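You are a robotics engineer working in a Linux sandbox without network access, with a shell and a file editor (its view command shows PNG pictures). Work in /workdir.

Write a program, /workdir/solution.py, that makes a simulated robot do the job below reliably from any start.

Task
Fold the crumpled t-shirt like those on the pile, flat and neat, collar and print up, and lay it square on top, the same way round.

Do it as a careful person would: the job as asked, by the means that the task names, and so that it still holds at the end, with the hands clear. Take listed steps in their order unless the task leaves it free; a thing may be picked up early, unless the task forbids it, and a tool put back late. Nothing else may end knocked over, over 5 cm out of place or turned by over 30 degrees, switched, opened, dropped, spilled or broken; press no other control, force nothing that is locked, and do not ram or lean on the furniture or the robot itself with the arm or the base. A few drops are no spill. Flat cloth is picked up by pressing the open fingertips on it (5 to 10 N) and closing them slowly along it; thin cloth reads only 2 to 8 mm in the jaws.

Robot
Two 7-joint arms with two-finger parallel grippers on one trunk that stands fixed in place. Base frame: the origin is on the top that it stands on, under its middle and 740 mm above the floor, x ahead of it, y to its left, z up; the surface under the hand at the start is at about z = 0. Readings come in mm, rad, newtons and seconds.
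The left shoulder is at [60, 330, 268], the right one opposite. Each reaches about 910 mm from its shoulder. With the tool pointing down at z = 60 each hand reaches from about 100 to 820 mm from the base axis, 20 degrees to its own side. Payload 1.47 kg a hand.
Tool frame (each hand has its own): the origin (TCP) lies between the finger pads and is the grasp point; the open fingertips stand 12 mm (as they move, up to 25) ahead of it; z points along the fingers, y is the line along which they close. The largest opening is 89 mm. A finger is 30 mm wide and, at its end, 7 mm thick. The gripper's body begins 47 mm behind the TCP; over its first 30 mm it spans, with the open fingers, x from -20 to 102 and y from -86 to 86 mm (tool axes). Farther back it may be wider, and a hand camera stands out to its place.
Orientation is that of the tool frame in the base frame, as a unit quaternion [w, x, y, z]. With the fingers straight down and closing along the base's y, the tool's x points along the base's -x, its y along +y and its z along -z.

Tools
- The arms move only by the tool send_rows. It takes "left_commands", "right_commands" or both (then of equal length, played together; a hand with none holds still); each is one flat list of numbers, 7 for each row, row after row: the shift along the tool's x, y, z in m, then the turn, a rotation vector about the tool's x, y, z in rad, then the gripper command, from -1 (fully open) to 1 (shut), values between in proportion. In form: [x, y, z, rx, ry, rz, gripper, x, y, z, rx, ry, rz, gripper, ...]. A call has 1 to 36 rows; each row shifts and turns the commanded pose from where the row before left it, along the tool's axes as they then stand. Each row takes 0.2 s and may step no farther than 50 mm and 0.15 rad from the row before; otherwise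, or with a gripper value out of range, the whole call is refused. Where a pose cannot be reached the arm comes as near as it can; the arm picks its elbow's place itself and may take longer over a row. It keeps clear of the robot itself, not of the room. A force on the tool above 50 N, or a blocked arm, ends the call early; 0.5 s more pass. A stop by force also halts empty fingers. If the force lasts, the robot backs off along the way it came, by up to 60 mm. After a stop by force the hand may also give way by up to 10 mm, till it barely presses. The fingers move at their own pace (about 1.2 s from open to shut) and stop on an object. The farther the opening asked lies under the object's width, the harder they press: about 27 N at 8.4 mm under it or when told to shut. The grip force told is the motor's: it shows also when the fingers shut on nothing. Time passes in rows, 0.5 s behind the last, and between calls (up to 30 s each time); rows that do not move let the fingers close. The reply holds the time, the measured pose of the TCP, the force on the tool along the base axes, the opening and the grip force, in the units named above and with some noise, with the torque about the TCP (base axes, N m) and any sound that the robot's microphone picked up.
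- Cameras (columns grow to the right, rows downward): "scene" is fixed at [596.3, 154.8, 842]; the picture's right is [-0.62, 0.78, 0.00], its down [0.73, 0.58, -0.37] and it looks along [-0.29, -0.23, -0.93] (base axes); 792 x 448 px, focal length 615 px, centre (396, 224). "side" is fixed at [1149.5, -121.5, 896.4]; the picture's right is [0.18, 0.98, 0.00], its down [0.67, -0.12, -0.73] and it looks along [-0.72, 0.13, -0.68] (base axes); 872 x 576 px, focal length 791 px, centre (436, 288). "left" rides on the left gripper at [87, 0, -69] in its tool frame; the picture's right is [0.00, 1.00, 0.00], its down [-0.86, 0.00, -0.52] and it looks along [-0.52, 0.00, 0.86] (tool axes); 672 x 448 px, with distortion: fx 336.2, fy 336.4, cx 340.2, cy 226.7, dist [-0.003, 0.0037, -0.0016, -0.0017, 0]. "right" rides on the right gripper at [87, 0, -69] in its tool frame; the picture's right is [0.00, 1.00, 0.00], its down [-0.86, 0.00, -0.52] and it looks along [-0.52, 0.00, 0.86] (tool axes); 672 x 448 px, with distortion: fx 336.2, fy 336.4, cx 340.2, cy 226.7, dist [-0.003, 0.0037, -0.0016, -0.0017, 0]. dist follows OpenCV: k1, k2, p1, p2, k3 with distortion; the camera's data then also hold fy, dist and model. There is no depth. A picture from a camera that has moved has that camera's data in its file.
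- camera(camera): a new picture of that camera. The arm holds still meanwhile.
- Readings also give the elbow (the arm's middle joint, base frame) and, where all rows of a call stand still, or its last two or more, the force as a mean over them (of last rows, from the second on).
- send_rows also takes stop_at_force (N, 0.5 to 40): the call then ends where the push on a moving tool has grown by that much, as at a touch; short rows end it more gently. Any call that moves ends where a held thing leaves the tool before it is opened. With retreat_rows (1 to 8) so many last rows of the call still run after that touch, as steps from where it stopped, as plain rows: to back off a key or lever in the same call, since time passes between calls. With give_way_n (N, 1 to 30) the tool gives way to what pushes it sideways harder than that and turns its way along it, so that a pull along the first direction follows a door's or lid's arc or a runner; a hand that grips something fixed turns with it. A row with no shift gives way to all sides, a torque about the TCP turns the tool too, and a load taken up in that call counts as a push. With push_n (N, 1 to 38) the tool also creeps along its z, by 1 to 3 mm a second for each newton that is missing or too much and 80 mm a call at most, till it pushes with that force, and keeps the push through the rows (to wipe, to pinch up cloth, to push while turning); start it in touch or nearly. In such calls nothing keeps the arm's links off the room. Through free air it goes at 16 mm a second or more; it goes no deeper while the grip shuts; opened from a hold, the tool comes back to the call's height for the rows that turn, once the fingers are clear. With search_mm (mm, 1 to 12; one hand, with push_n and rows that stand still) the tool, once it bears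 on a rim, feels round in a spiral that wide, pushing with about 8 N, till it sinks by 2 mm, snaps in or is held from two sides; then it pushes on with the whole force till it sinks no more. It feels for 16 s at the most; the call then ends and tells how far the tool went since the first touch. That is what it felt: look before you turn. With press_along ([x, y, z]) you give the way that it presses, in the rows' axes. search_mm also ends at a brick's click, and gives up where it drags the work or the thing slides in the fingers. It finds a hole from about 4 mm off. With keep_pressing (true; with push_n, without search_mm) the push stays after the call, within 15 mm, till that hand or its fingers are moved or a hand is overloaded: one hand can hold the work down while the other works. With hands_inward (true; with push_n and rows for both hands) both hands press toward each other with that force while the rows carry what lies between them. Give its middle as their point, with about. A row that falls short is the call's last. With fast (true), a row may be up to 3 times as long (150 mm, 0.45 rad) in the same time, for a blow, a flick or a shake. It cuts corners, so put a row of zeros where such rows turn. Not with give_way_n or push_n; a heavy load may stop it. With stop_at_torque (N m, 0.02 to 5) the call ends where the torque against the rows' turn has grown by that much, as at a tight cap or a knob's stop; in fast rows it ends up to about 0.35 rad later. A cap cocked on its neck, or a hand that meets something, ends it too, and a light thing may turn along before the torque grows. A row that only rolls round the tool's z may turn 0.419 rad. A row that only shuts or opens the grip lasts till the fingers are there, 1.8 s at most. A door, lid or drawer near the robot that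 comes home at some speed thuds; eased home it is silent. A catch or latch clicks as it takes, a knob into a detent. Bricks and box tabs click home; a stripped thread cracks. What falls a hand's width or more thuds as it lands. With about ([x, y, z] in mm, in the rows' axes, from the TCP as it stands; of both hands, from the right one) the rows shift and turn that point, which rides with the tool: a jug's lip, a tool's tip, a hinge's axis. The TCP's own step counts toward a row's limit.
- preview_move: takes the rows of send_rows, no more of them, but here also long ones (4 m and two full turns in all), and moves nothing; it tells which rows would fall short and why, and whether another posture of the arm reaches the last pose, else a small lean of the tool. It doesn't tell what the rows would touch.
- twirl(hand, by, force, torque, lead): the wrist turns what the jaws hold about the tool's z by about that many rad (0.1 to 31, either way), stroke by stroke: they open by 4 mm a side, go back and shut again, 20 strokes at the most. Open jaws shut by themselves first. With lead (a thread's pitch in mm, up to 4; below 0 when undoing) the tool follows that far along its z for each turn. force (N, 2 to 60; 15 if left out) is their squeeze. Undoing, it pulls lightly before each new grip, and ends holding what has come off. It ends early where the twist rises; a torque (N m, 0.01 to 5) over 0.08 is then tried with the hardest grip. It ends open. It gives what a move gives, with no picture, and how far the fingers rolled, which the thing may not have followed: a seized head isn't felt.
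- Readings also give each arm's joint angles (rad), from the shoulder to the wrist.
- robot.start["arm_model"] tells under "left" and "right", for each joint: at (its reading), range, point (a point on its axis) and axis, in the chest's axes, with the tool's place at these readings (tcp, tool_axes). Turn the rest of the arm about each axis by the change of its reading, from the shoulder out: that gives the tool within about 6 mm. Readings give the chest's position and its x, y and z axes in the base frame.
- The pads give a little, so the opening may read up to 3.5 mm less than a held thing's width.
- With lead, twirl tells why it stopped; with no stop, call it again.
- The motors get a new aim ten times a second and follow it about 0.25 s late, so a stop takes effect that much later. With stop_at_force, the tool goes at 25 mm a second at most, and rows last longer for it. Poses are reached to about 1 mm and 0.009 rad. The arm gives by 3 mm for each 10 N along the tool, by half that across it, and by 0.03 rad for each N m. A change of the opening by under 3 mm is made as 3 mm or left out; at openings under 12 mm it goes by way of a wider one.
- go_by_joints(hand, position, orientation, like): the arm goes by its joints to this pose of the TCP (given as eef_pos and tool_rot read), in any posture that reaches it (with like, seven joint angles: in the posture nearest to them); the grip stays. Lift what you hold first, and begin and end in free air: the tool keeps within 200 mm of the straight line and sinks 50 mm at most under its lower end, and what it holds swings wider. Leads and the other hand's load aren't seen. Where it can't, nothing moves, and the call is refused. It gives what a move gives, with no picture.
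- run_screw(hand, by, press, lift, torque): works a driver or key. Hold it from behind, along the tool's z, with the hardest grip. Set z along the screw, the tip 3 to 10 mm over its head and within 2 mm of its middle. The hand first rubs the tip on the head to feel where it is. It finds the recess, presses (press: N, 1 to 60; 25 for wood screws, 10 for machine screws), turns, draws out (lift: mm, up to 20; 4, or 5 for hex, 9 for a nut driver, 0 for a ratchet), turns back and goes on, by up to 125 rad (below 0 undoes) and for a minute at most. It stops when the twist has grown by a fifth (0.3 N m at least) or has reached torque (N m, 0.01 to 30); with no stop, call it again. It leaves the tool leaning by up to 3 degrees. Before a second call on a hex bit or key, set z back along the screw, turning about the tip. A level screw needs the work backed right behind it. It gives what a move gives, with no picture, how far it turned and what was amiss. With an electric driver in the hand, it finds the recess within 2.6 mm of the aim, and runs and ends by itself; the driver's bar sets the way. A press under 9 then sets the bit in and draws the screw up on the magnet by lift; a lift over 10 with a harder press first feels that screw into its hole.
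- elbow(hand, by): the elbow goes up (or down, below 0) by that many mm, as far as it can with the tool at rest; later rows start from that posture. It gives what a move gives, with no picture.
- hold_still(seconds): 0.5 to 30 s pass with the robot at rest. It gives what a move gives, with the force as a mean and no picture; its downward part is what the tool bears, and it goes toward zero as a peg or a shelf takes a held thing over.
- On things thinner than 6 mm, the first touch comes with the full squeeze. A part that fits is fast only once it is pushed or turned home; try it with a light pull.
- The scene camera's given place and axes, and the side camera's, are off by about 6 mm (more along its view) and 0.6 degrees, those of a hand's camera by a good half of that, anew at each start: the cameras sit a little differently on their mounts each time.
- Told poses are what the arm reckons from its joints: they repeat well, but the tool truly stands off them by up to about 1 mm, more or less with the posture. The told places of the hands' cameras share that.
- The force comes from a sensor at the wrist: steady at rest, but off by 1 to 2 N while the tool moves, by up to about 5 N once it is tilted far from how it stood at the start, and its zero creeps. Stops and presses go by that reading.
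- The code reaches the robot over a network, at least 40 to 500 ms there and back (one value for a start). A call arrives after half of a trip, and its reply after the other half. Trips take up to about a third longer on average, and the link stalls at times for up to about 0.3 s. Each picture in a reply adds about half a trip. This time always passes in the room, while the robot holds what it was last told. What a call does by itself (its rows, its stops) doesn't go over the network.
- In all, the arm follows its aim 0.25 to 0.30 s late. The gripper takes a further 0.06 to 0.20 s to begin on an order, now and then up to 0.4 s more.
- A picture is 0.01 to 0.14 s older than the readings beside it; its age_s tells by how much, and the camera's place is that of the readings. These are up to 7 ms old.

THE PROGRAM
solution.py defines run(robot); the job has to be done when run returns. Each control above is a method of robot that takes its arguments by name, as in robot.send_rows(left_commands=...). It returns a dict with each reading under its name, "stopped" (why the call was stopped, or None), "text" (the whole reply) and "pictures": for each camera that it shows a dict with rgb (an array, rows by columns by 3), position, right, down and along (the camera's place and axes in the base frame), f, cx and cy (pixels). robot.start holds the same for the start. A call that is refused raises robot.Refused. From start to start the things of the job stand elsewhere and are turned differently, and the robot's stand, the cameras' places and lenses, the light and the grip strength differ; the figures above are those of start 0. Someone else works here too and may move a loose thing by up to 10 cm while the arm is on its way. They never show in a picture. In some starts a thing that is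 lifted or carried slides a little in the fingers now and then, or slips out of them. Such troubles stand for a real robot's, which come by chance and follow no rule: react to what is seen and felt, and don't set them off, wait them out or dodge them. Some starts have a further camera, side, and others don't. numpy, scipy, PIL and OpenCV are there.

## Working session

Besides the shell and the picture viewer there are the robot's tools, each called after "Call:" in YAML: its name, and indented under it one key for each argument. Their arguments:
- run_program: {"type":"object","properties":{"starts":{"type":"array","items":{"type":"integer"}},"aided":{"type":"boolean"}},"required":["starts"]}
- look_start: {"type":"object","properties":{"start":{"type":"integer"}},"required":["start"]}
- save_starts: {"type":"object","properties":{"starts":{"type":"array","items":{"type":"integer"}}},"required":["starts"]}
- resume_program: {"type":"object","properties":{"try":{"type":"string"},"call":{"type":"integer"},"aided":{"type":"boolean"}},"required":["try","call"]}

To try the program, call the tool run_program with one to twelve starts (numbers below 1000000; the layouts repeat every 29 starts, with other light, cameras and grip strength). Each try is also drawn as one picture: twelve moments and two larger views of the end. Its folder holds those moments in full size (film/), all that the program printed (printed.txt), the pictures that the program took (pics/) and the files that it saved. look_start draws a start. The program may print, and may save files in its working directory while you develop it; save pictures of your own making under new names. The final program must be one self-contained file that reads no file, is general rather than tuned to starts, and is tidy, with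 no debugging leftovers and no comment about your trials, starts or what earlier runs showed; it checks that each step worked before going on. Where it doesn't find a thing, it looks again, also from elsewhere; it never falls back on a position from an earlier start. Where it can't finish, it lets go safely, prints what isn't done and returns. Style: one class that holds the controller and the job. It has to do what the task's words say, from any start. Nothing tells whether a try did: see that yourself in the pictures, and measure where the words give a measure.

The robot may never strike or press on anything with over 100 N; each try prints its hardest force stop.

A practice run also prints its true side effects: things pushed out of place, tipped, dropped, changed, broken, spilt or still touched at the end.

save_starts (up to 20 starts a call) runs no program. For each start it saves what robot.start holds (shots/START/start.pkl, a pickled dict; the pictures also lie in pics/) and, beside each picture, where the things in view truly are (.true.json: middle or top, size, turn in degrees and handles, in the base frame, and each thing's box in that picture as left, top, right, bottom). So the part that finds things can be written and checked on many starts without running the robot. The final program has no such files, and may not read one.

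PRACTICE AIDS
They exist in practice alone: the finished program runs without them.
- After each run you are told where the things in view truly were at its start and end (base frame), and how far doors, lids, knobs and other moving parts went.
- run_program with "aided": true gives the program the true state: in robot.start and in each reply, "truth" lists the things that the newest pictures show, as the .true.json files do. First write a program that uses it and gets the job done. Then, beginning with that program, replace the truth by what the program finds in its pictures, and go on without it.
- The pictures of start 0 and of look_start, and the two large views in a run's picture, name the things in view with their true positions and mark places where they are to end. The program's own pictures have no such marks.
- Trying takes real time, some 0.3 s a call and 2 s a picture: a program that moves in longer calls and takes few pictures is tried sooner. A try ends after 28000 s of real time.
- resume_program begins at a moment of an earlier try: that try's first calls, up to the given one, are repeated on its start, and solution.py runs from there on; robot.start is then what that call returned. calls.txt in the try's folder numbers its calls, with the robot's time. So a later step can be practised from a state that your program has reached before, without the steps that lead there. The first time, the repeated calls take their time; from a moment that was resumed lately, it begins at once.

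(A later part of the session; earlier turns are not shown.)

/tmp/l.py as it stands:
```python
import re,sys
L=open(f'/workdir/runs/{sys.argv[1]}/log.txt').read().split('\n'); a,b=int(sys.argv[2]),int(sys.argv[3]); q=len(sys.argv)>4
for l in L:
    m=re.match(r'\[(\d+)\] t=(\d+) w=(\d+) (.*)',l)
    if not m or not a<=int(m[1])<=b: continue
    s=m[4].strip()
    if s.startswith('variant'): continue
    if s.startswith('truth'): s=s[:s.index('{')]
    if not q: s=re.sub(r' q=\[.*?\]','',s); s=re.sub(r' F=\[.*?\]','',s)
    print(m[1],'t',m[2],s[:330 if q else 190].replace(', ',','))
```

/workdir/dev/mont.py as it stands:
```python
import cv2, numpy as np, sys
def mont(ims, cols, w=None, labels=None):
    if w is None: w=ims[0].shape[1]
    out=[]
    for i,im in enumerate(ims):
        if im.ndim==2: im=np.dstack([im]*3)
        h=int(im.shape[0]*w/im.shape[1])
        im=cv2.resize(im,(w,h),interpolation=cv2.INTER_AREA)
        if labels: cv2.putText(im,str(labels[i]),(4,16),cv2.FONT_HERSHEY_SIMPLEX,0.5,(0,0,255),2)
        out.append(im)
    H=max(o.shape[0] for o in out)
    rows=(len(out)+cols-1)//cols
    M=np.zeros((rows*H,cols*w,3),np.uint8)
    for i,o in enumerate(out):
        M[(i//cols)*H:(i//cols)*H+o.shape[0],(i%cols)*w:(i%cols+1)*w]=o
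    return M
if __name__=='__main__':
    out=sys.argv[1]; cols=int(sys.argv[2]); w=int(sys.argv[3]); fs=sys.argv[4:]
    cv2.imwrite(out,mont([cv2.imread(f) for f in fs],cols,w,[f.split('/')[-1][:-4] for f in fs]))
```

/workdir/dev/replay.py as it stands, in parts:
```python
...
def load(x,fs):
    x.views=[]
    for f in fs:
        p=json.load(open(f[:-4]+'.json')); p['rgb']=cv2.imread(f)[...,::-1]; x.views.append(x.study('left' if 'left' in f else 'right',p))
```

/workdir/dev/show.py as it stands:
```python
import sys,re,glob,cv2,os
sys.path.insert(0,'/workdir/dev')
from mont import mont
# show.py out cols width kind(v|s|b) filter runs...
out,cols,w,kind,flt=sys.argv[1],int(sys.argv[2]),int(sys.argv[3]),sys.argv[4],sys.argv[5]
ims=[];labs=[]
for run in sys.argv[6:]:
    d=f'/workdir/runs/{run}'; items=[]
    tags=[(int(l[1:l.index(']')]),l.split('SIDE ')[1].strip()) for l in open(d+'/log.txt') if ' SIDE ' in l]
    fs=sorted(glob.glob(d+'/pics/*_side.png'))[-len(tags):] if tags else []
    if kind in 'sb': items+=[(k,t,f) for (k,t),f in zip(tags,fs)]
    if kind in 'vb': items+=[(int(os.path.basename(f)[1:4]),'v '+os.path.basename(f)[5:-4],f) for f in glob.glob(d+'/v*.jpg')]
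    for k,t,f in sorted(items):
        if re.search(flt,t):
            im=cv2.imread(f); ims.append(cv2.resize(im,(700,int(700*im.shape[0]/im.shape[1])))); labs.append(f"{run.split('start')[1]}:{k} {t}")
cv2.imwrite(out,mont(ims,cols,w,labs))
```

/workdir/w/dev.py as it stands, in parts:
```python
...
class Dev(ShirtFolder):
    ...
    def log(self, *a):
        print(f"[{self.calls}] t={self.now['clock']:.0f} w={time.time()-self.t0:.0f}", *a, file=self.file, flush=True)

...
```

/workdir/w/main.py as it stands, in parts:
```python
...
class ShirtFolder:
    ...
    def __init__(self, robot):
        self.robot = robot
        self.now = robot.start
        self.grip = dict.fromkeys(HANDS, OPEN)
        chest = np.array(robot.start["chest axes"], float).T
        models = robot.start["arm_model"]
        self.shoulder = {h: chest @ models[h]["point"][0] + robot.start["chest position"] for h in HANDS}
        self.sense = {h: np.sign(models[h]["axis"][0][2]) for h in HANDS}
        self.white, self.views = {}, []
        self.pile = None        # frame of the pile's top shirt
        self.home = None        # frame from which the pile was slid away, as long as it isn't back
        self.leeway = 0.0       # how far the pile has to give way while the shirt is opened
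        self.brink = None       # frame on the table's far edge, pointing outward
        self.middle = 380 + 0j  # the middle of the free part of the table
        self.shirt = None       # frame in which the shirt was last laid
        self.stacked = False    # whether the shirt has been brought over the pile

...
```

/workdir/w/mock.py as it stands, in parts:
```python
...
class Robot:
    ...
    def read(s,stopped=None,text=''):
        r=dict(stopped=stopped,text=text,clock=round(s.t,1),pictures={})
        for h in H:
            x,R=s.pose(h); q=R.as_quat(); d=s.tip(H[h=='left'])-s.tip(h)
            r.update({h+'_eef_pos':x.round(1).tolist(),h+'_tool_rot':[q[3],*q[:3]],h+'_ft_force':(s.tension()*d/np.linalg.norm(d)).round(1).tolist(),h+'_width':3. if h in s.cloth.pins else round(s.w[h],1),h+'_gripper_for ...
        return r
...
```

```bash
cd /workdir; python3 /tmp/l.py 022_start40 103 135 q | cut -c1-260; python3 dev/show.py /tmp/a.png 4 500 b 'take_back|failed|inspect|tuck|halve' 022_start49 022_start40
```

```text
103 t 292 truth [[417,238,44],[488,284,53],[528,193,46],[505,284,54]] [421,344,41] 
103 t 292 pile {'name': 'folded blue t-shirt','centre': [536.0,234.0,29.0],'size': [286.0,372.0,20.0],'yaw': 56.0,'tilt': 0,'foot_top_z': [20.0,39.0]}
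103 t 292 SIDE inspect failed
103 t 292 ===== recover
104 t 295 send  |l [429,255,435,-12,30,-6] w=60.1 F=[0.0,-0.5,0.4] q=[0.9,-0.8,-0.4,2.2,-0.5,1.2,0.4] |r [377,-414,470,-15,30,-8] w=59.6 F=[-0.2,-0.1,0.0] q=[-1.0,-0.9,0.3,2.1,0.5,1.4,-0.4]
105 t 296 send  |l [428,305,435,-12,30,-6] w=60.1 F=[-0.1,-0.7,0.2] q=[0.9,-0.9,-0.4,2.2,-0.5,1.3,0.3] |r [377,-464,470,-15,30,-8] w=59.6 F=[0.0,0.1,0.2] q=[-1.0,-0.8,0.2,2.1,0.4,1.4,-0.5]
106 t 298 send  |l [378,416,470,15,30,8] w=60.1 F=[-0.2,-0.6,0.1] q=[0.6,-1.0,-0.3,2.1,-0.6,1.5,0.5] |r [379,-415,470,-15,30,-8] w=59.6 F=[0.0,0.5,0.1] q=[-1.0,-0.9,0.3,2.1,0.5,1.4,-0.4]
107 t 301 send  |l [309,253,435,-17,21,-6] w=88.9 F=[-0.1,-0.4,0.4] q=[0.9,-1.0,-0.2,2.2,-0.3,1.6,0.4] |r [252,-122,435,47,21,23] w=88.9 F=[-0.3,-0.1,0.2] q=[-0.4,-1.2,0.3,2.3,0.8,1.7,-0.8]
108 t 301 truth [[417,238,44],[488,284,53],[528,193,46],[505,284,54]] [421,344,41] 
109 t 301 truth [[417,238,44],[488,284,53],[528,193,46],[505,284,54]] [421,344,41] 
109 t 301 ===== take_lobe
110 t 304 send  |l [330,194,436,-26,28,-14] w=88.9 F=[-0.2,-0.5,0.4] q=[0.9,-1.0,-0.2,2.3,-0.3,1.3,0.3] |r [332,-195,436,27,28,14] w=88.9 F=[-0.2,0.1,0.1] q=[-0.6,-1.2,0.3,2.3,0.7,1.6,-0.7]
111 t 304 truth [[417,238,44],[488,284,53],[528,193,46],[505,284,54]] [421,344,41] 
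112 t 304 truth [[417,238,44],[488,284,53],[528,193,46],[505,284,54]] [421,344,41] 
113 t 308 send  |l [355,-23,436,-50,20,-24] w=88.9 F=[-0.1,-0.8,0.5] q=[1.2,-0.5,-0.3,2.0,-0.2,1.0,0.1] |r [321,-381,435,-11,30,-6] w=88.9 F=[0.1,0.4,0.1] q=[-0.9,-1.2,0.2,2.3,0.5,1.5,-0.5]
114 t 308 truth [[417,238,44],[488,284,53],[528,193,46],[505,284,54]] [421,344,41] 
115 t 308 truth [[417,238,44],[488,284,53],[528,193,46],[505,284,54]] [421,344,41] 
116 t 313 send  |l [324,382,434,11,30,6] w=88.9 F=[-0.2,-0.2,0.3] q=[0.6,-1.2,-0.2,2.3,-0.5,1.5,0.6] |r [354,24,434,50,20,24] w=88.9 F=[-0.4,-0.3,-0.1] q=[-0.6,-0.9,0.8,2.0,1.0,1.5,-0.7]
117 t 313 truth [[417,238,44],[488,284,53],[528,193,46],[505,284,54]] [421,344,41] 
118 t 313 truth [[417,238,44],[488,284,53],[528,193,46],[505,284,54]] [421,344,41] 
118 t 313 ===== take_back
119 t 317 send  |l [324,382,434,11,30,6] w=88.9 F=[-0.2,-0.7,0.5] q=[0.6,-1.2,-0.2,2.3,-0.5,1.5,0.6] |r [380,-416,469,-15,30,-8] w=88.9 F=[0.1,0.6,0.2] q=[-1.0,-0.9,0.3,2.1,0.5,1.4,-0.5]
120 t 319 send  |l [429,256,436,-11,31,-6] w=88.9 F=[-0.2,-0.5,0.3] q=[0.9,-0.9,-0.4,2.2,-0.5,1.2,0.4] |r [380,-416,469,-15,30,-8] w=88.9 F=[0.3,0.5,0.1] q=[-1.0,-0.9,0.3,2.1,0.5,1.4,-0.5]
121 t 319 truth [[417,238,44],[488,284,53],[528,193,46],[505,284,54]] [421,344,41] 
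121 t 319 PRINTS [[(567,222),'139.4deg']]
122 t 322 send  |l [378,416,469,15,30,8] w=88.9 F=[-0.1,-0.6,0.3] q=[0.6,-1.0,-0.3,2.1,-0.6,1.5,0.5] |r [380,-416,469,-15,30,-8] w=88.9 F=[0.4,0.3,0.2] q=[-1.0,-0.9,0.3,2.1,0.5,1.4,-0.5]
122 t 322 PINCH {'r': (390,256)} [-40.6] {'opening': 60,'thickness': 50}
123 t 327 send  |l [378,415,470,15,30,8] w=88.9 F=[-0.1,-0.5,0.4] q=[0.6,-1.0,-0.3,2.1,-0.6,1.5,0.5] |r [392,254,98,139,0,0] w=59.6 F=[-0.1,-0.2,0.3] q=[-1.6,-1.0,2.2,1.1,0.8,1.3,-1.7]
124 t 331 send  |l [378,415,470,15,30,8] w=88.9 F=[-0.2,-0.5,0.5] q=[0.6,-1.0,-0.3,2.1,-0.6,1.5,0.5] |r [391,254,76,139,0,0] w=0.0 F=[0.0,-0.3,0.1] q=[-1.6,-1.1,2.2,1.1,0.8,1.3,-1.7]
125 t 333 send  |l [378,415,470,15,30,8] w=88.9 F=[0.0,-0.4,0.4] q=[0.6,-1.0,-0.3,2.1,-0.6,1.5,0.5] |r [392,254,76,139,0,0] w=59.6 F=[0.0,0.0,0.2] q=[-1.6,-1.1,2.2,1.1,0.8,1.3,-1.7]
126 t 335 send  |l [378,415,470,15,30,8] w=88.9 F=[0.0,-0.4,0.5] q=[0.6,-1.0,-0.3,2.1,-0.6,1.5,0.5] |r [399,248,101,139,0,0] w=71.5 F=[0.0,0.3,0.3] q=[-1.6,-1.0,2.2,1.1,0.8,1.3,-1.7]
127 t 340 send  |l [378,415,470,15,30,8] w=88.9 F=[-0.3,-0.4,0.4] q=[0.6,-1.0,-0.3,2.1,-0.6,1.5,0.5] |r [399,248,63,140,0,0] w=0.0 F=[0.1,0.0,-0.1] q=[-1.6,-1.1,2.2,1.2,0.8,1.3,-1.8]
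128 t 342 send  |l [378,415,470,15,30,8] w=88.9 F=[-0.3,-0.6,0.3] q=[0.6,-1.0,-0.3,2.1,-0.6,1.5,0.5] |r [399,248,63,140,0,0] w=71.5 F=[0.0,0.1,0.0] q=[-1.6,-1.1,2.2,1.2,0.8,1.3,-1.8]
129 t 344 send  |l [378,415,470,15,30,8] w=88.9 F=[-0.1,-0.5,0.4] q=[0.6,-1.0,-0.3,2.1,-0.6,1.5,0.5] |r [408,241,101,140,0,0] w=83.6 F=[0.0,0.3,0.5] q=[-1.6,-1.0,2.2,1.1,0.8,1.3,-1.8]
130 t 349 send  |l [378,415,470,15,30,8] w=88.9 F=[-0.1,-0.6,0.5] q=[0.6,-1.0,-0.3,2.1,-0.6,1.5,0.5] |r [408,240,62,140,0,0] w=0.0 F=[-0.1,0.1,-0.1] q=[-1.6,-1.1,2.2,1.2,0.8,1.3,-1.8]
131 t 351 send  |l [378,415,470,15,30,8] w=88.9 F=[-0.1,-0.6,0.5] q=[0.6,-1.0,-0.3,2.1,-0.6,1.5,0.5] |r [408,240,62,140,0,0] w=84.5 F=[0.0,0.0,-0.5] q=[-1.6,-1.1,2.2,1.2,0.8,1.3,-1.8]
131 t 351 FAILED a pinch stays empty
131 t 351 Traceback (most recent call last):
```

View /tmp/a.png

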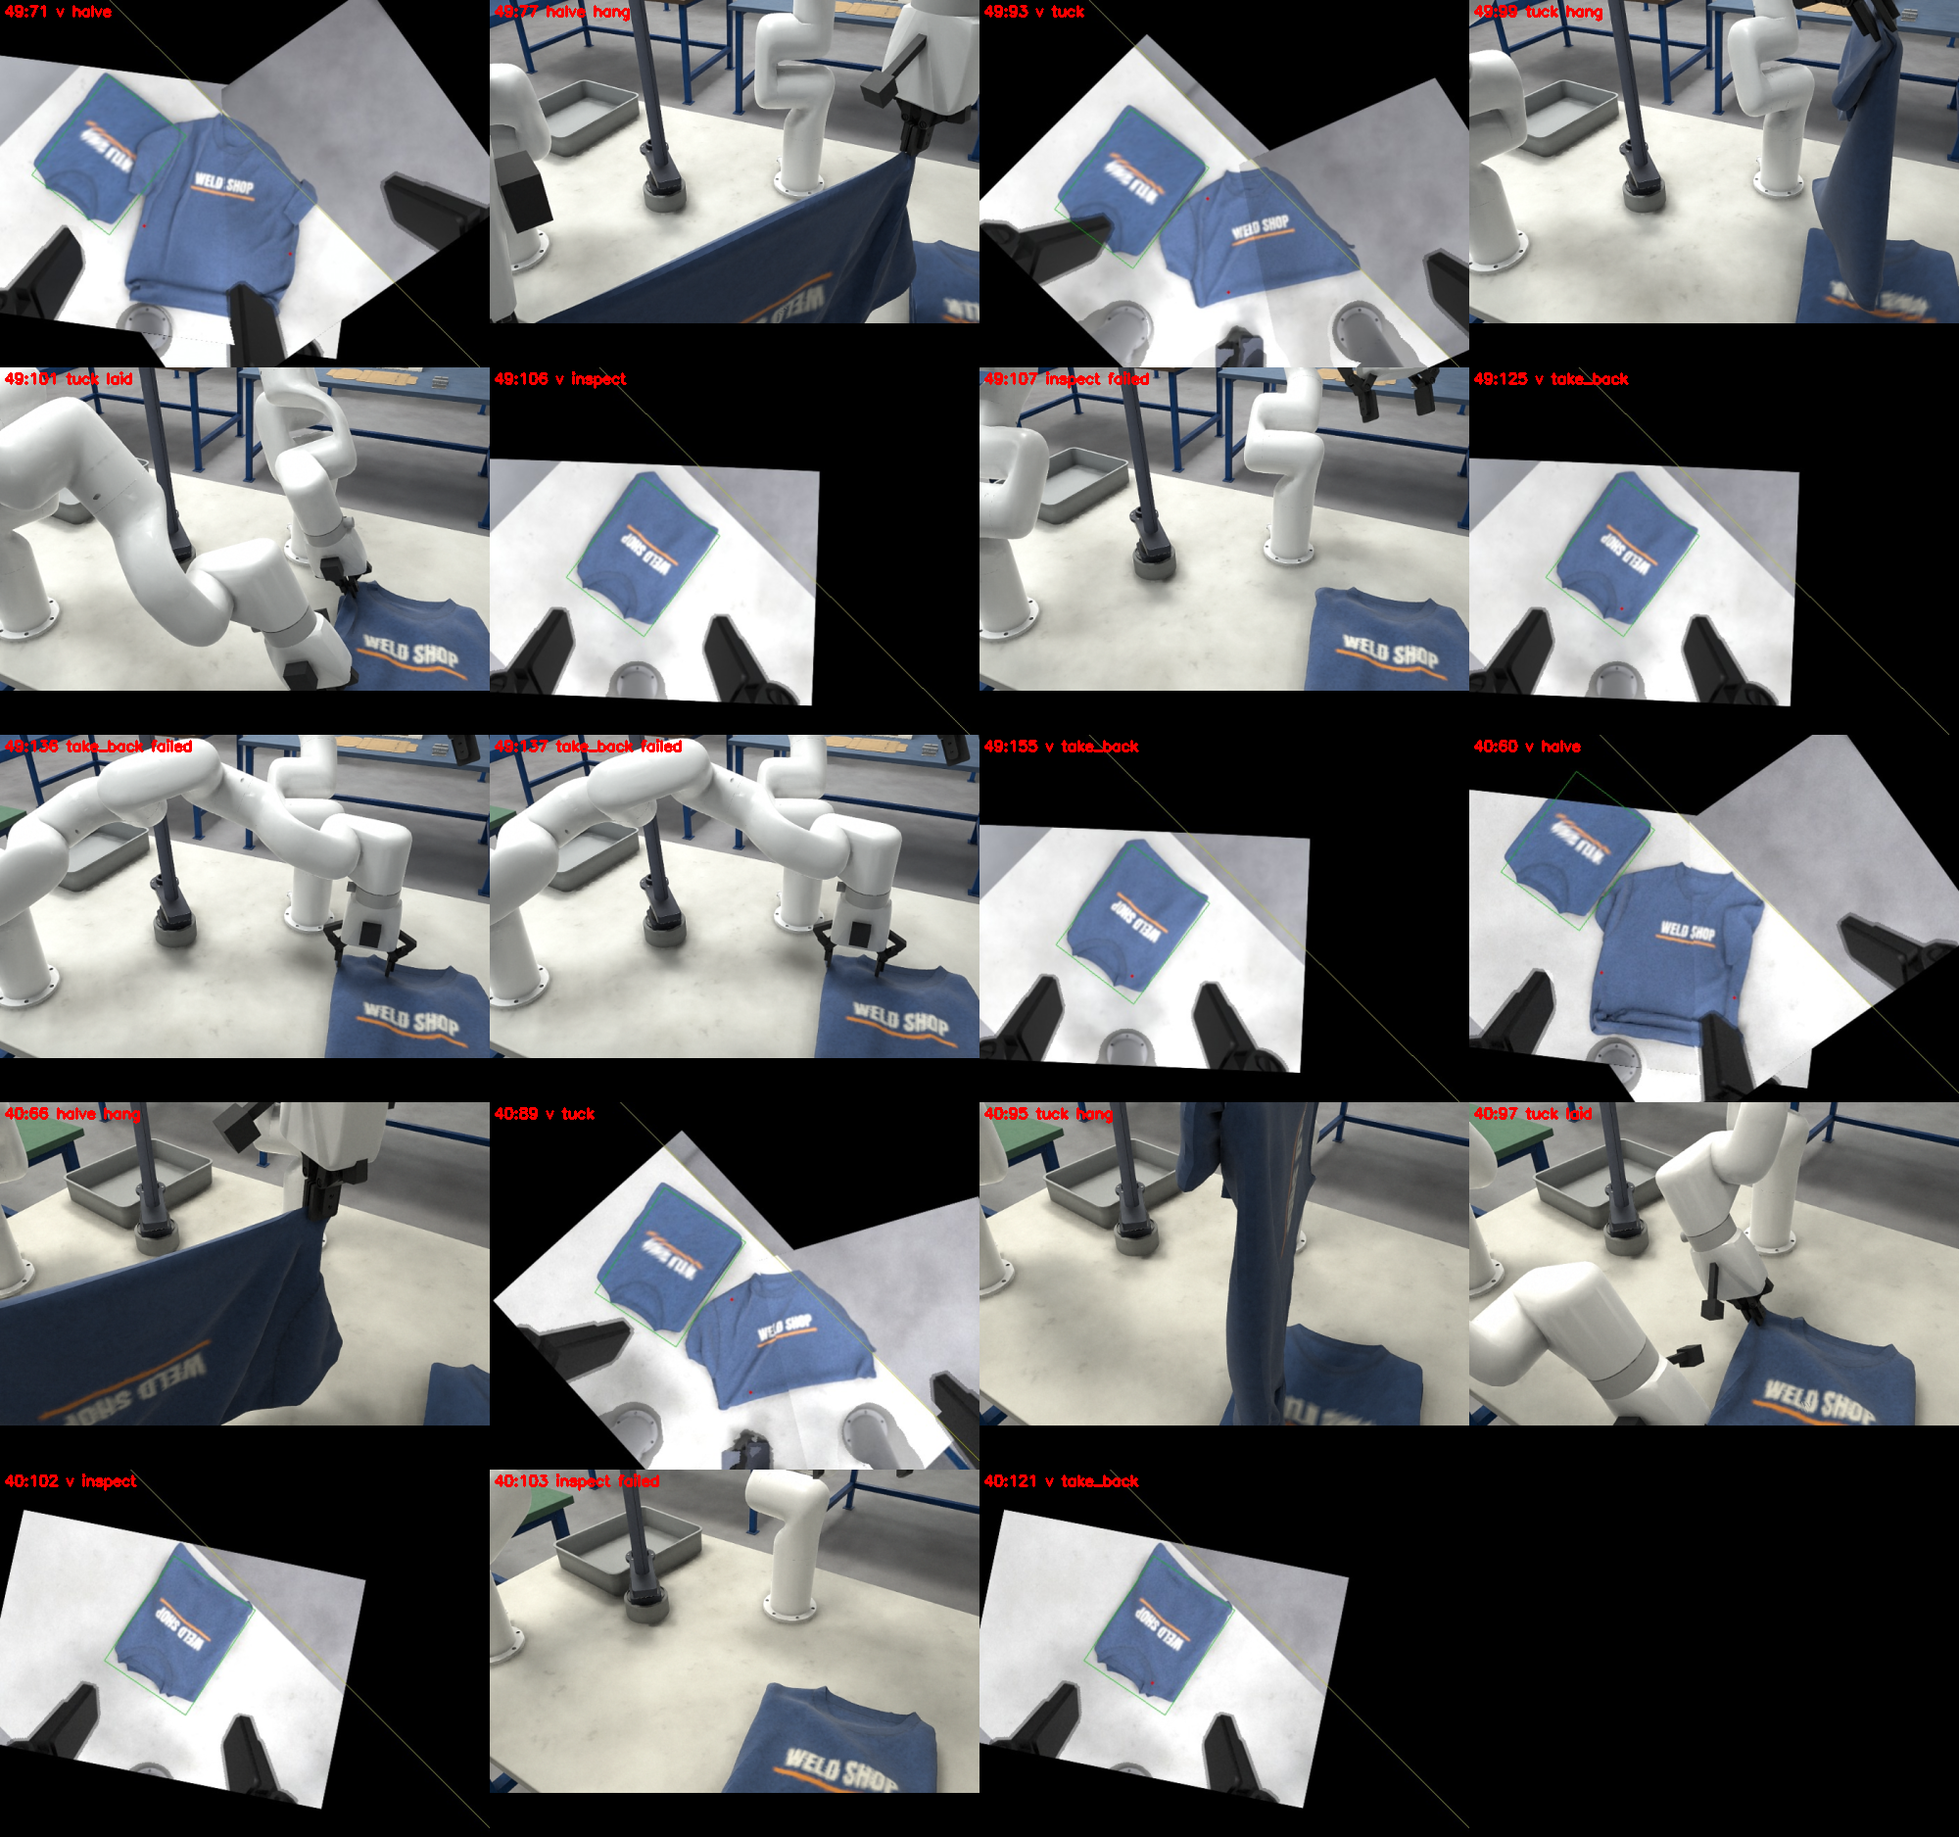

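```bash
cd /workdir; python3 /tmp/q.py 022/48 022/43 022/56 022/35 022/55 022/49 022/40; grep -h " truth " runs/022_start48/log.txt | tail -1; ls runs/022_start48 | head -50; python3 - <<'P'
import cv2,glob,sys,os,re
sys.path.insert(0,'dev')
from mont import mont
ims=[];labs=[]
for s in (48,43,56,35,55,49,40):
    d=f'runs/022_start{s}'
    L=open(d+'/log.txt').read().split('\n')
    for st in ('halve','tuck','inspect'):
        f=sorted(glob.glob(f'{d}/v*_{st}.jpg'))[0]
        im=cv2.imread(f); k=int(os.path.basename(f)[1:4])
        l=next(l for l in L if l.startswith(f'[{k}]') and 'PRINTS [[' in l) 
        if st!='inspect': l=[l for l in L if l.startswith(f'[{k}]') and 'PRINTS [[' in l][-1]
        m=re.search(r"\((-?\d+), (-?\d+)\), '(-?[\d.]+)deg",l); x,y,a=map(float,m.groups())
        c=((750-y)/2,(1000-x)/2); M=cv2.getRotationMatrix2D(c,-a,1.3); M[:,2]+=[250-c[0],200-c[1]]
        ims.append(cv2.warpAffine(im,M,(500,430))); labs.append(f'{s} {st}')
order=[i for j in range(3) for i in range(j,len(ims),3)]
ims=[ims[i] for i in order]; labs=[labs[i] for i in order]
cv2.imwrite('/tmp/a.png',mont([i for k,i in enumerate(ims) if k%7<4],4,500,[i for k,i in enumerate(labs) if k%7<4]))
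cv2.imwrite('/tmp/b.png',mont([i for k,i in enumerate(ims) if k%7>=4],3,500,[i for k,i in enumerate(labs) if k%7>=4]))
P
```

```text
022/48 [(-154, -128, 79), (166, -135, 46), (172, 125, 74), (-166, 126, 64)] top 101.0  [[(318, -91), '13.3deg'], -144.6]  [144.6, '-1.6deg', 1.2] slab-vs-print (30-7j) -0.3
022/43 [(-182, -119, 76), (149, -138, 51), (156, 136, 55), (-170, 130, 63)] top 100.0  [[(313, -186), '9.5deg'], -137.9]  [137.9, '-1.2deg', 2.6] slab-vs-print (37-3j) -0.4
022/56 [(-172, -115, 91), (150, -141, 39), (163, 127, 62), (-168, 127, 67)] top 107.0  [[(327, -202), '5.8deg'], -139.9]  [139.9, '-0.1deg', 2.4] slab-vs-print (32-7j) -0.2
022/35 [(-159, -147, 63), (132, -147, 47), (154, 145, 49), (-180, 126, 64)] top 91.0  [[(325, -108), '14.4deg'], -142.0]  [142.0, '2.6deg', 1.5] slab-vs-print (40-5j) -0.5
022/55 [(-167, -126, 84), (147, -133, 62), (144, 138, 49), (-179, 120, 53)] top 109.0  [[(373, -181), '9.9deg'], -135.5]  [135.5, '-0.2deg', 1.4] slab-vs-print (38+2j) -0.5
022/49 [(-173, -139, 73), (149, -124, 49), (136, 149, 47), (-188, 119, 62)] top 92.0  [[(324, -62), '12.7deg'], -151.2]  [151.2, '-0.2deg', 1.4] slab-vs-print (39-3j) -0.8
022/40 [(-206, -132, 64), (173, -106, 45), (142, 143, 49), (-180, 121, 53)] top 90.0  [[(331, -99), '11.7deg'], -154.5]  [154.5, '-3.7deg', 4.4] slab-vs-print (30-4j) -0.2
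[118] t=269 w=3214    truth [[332, 330, 41], [379, 355, 41], [400, 254, 44], [439, 331, 49]] [314, 374, 41] {'centre': [464.0, 263.0, 52.0], 'corners': [[423.0, 475.0, 45.0], [247.0, 282.0, 73.0], [504.0, 58.0, 64.0], [661.0, 247.0, 87.0]], 'top_z': 100.0, 'lies_open': 0.28}
calls.txt
film
film.png
log.txt
pics
plans.pkl
printed.txt
solution.py
v004_survey.jpg
v007_take_lobe.jpg
v013_slide_pile.jpg
v021_slide_pile.jpg
v025_take_lowest.jpg
v037_take_below.jpg
v049_take_below.jpg
v055_take_below.jpg
v064_lay_out.jpg
v070_halve.jpg
v081_draw_pile.jpg
v088_draw_pile.jpg
v092_tuck.jpg
v105_inspect.jpg
v109_slide_pile.jpg
v117_slide_pile.jpg
```

View /tmp/a.png

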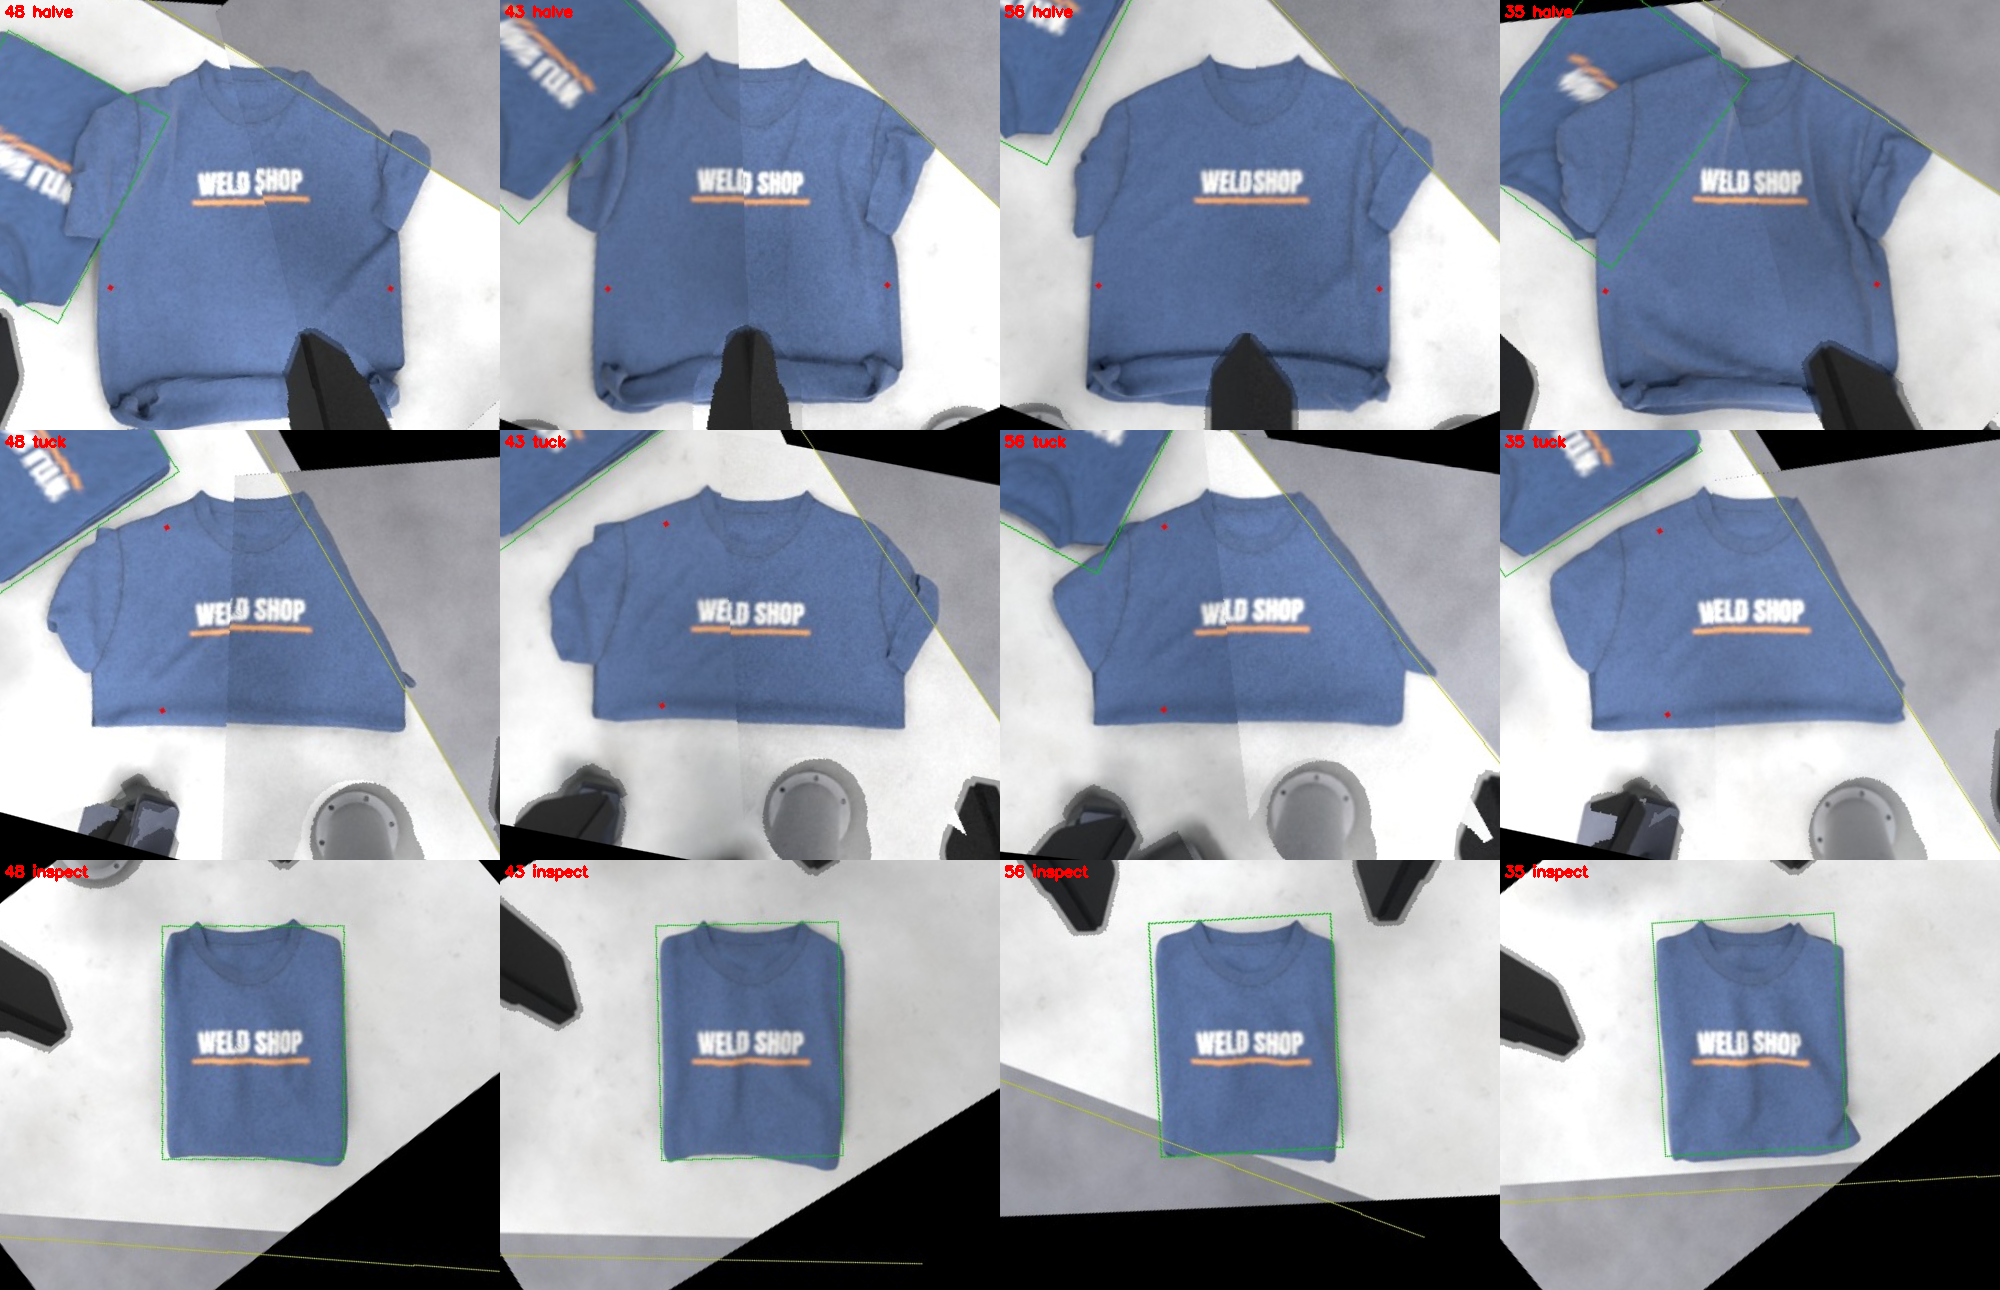

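View /tmp/b.png

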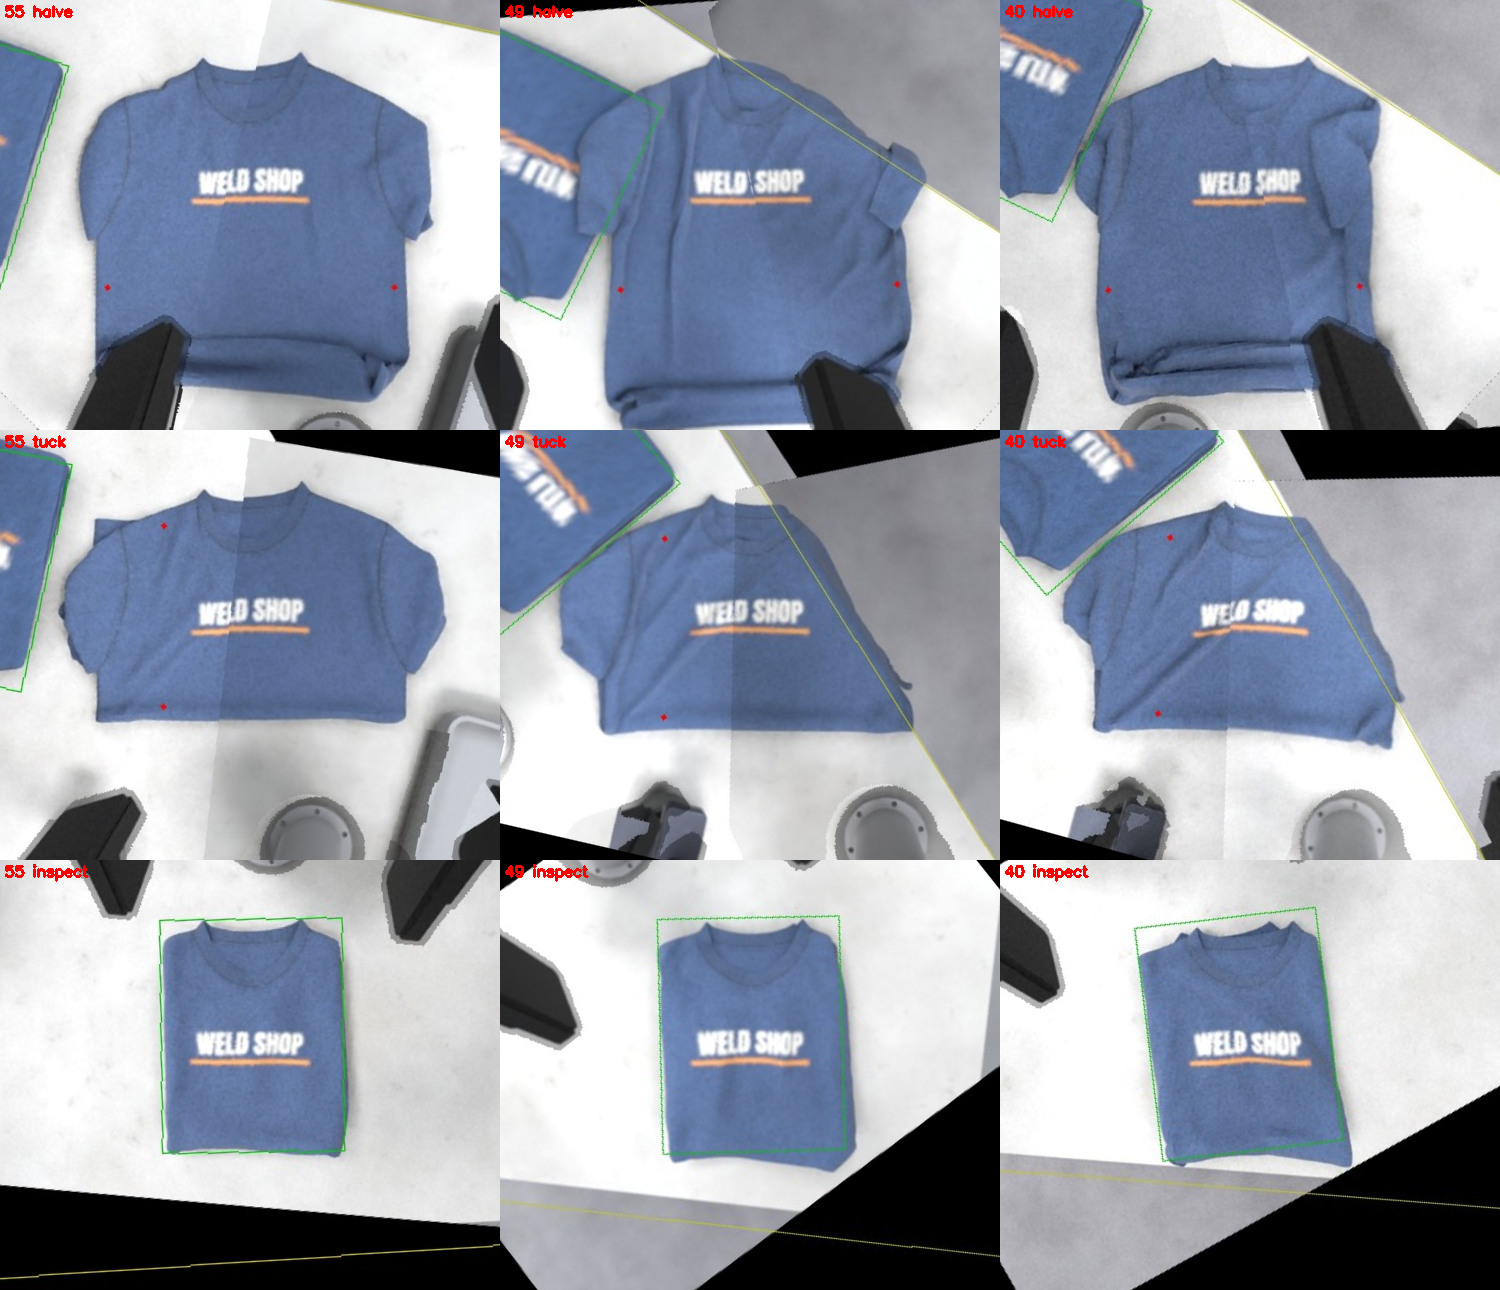

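```bash
cd /workdir; ls runs/022_start55/film runs/022_start55/pics | head -80; python3 - <<'P'
import cv2,glob,sys,os,re
sys.path.insert(0,'dev')
from mont import mont
ims=[];labs=[]
for s in (48,43,56,35,55):
    im=cv2.imread(f'runs/022_start{s}/film.png'); print(im.shape)
    h=im.shape[0]; ims.append(im[int(h*0.58):]); labs.append(str(s))
cv2.imwrite('/tmp/a.png',mont(ims[:4],1,1600,labs[:4]))
P
```

```text
runs/022_start55/film:
00_0s.png
01_19s.png
02_39s.png
03_62s.png
04_85s.png
05_104s.png
06_143s.png
07_172s.png
08_201s.png
09_243s.png
10_294s.png
11_336s.png

runs/022_start55/pics:
000_left.json
000_left.png
000_right.json
000_right.png
000_scene.json
000_scene.png
000_side.json
000_side.png
004_left.json
004_left.png
005_right.json
005_right.png
007_left.json
007_left.png
008_right.json
008_right.png
020_left.json
020_left.png
028_side.json
028_side.png
036_left.json
036_left.png
045_side.json
045_side.png
053_left.json
053_left.png
061_side.json
061_side.png
068_left.json
068_left.png
076_side.json
076_side.png
084_right.json
084_right.png
089_left.json
089_left.png
091_right.json
091_right.png
099_side.json
099_side.png
101_left.json
101_left.png
102_right.json
102_right.png
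108_left.json
108_left.png
109_right.json
109_right.png
116_side.json
116_side.png
122_left.json
122_left.png
130_left.json
130_left.png
131_side.json
131_side.png
133_left.json
133_left.png
134_right.json
134_right.png
142_side.json
142_side.png
144_side.json
144_side.png
150_left.json
(1000, 1280, 3)
(1000, 1280, 3)
(1000, 1280, 3)
(1000, 1280, 3)
(1000, 1280, 3)
```

View /tmp/a.png

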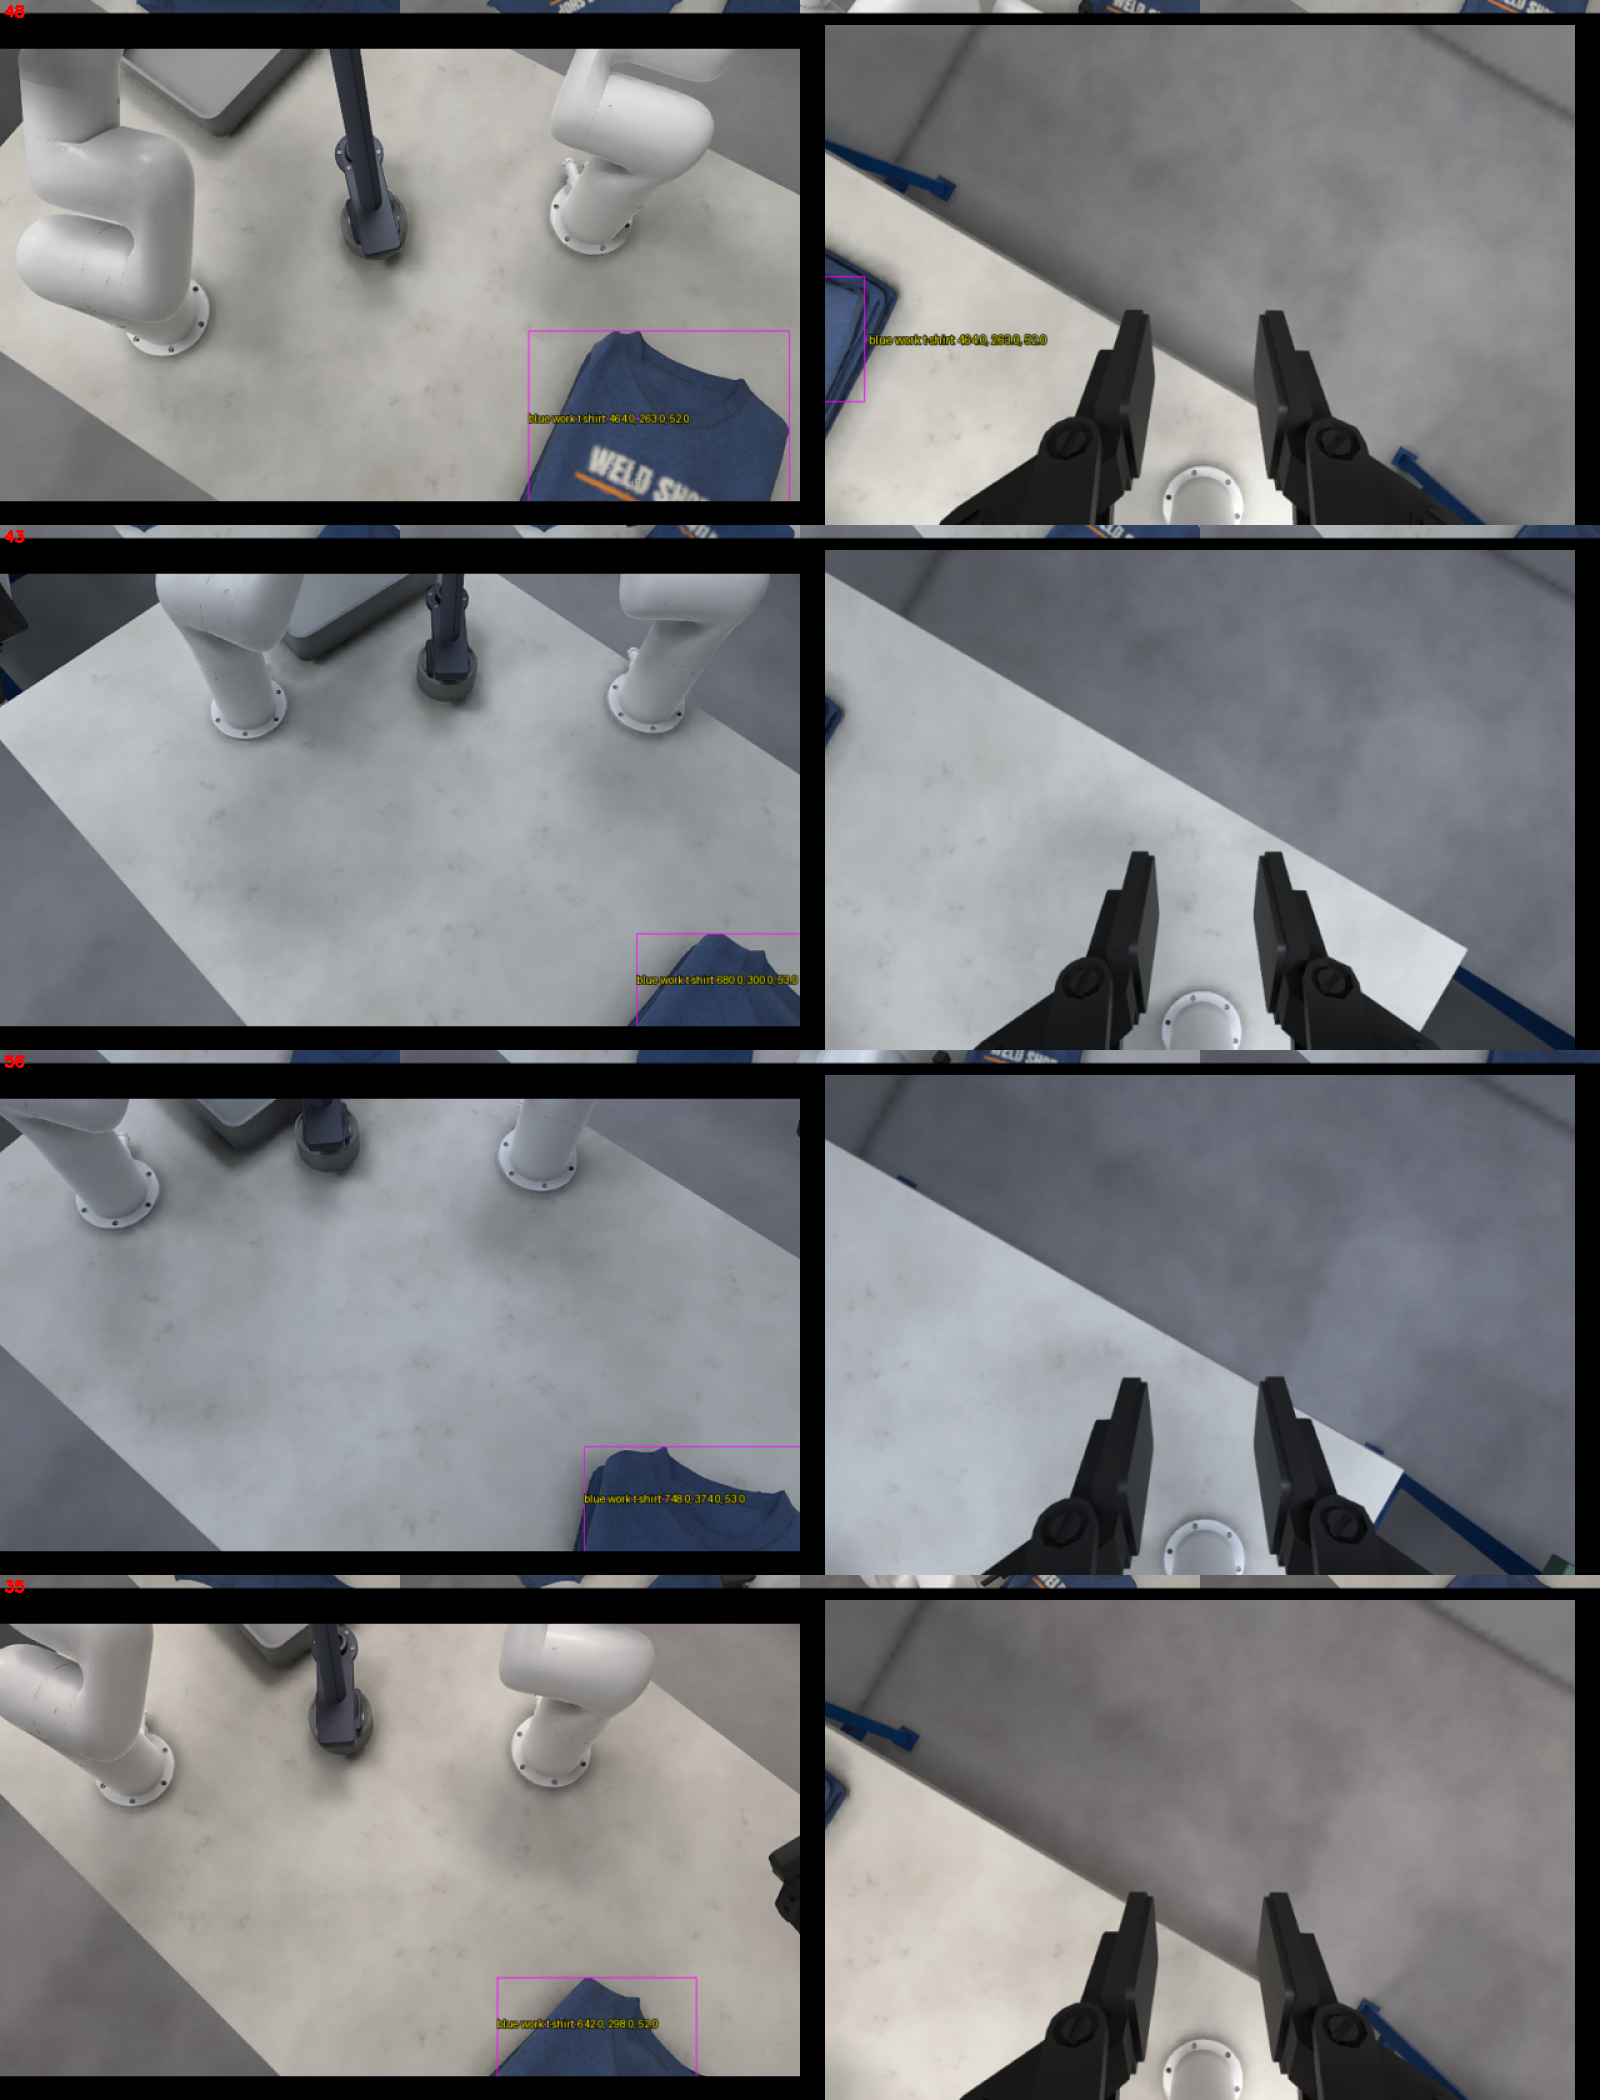

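```bash
cd /workdir; python3 - <<'P'
import cv2,glob,sys,os,re,json,numpy as np,ast
sys.path.insert(0,'dev')
from mont import mont
ims=[];labs=[]
for s in (55,48,43,56,35):
    d=f'runs/022_start{s}'
    t=[l for l in open(d+'/log.txt') if ' truth ' in l][-1]; T=ast.literal_eval(t[t.index('{'):]); c=np.array(T['centre'])
    for f in sorted(glob.glob(d+'/pics/*.png'))[-3:]:
        j=json.load(open(f[:-4]+'.json')); 
        if 'position' not in j: print(j); continue
        dd=c-np.array(j['position']); z=dd@np.array(j['along']); u=j['cx']+j['f']*(dd@np.array(j['right']))/z; v=j['cy']+j['f']*(dd@np.array(j['down']))/z
        im=cv2.imread(f)
        if not(40<u<im.shape[1]-40 and 40<v<im.shape[0]-40): continue
        k=600/(j['f']*560/z); M=np.array([[k,0,300-k*u],[0,k,250-k*v]]); o=cv2.warpAffine(im,M,(600,500),flags=cv2.INTER_CUBIC)
        o=np.clip((o/255.)**0.7*300,0,255).astype('uint8'); ims.append(o); labs.append(f'{s} {os.path.basename(f)}')
cv2.imwrite('/tmp/a.png',mont(ims,3,600,labs))
P
```

```text
(no output)
```

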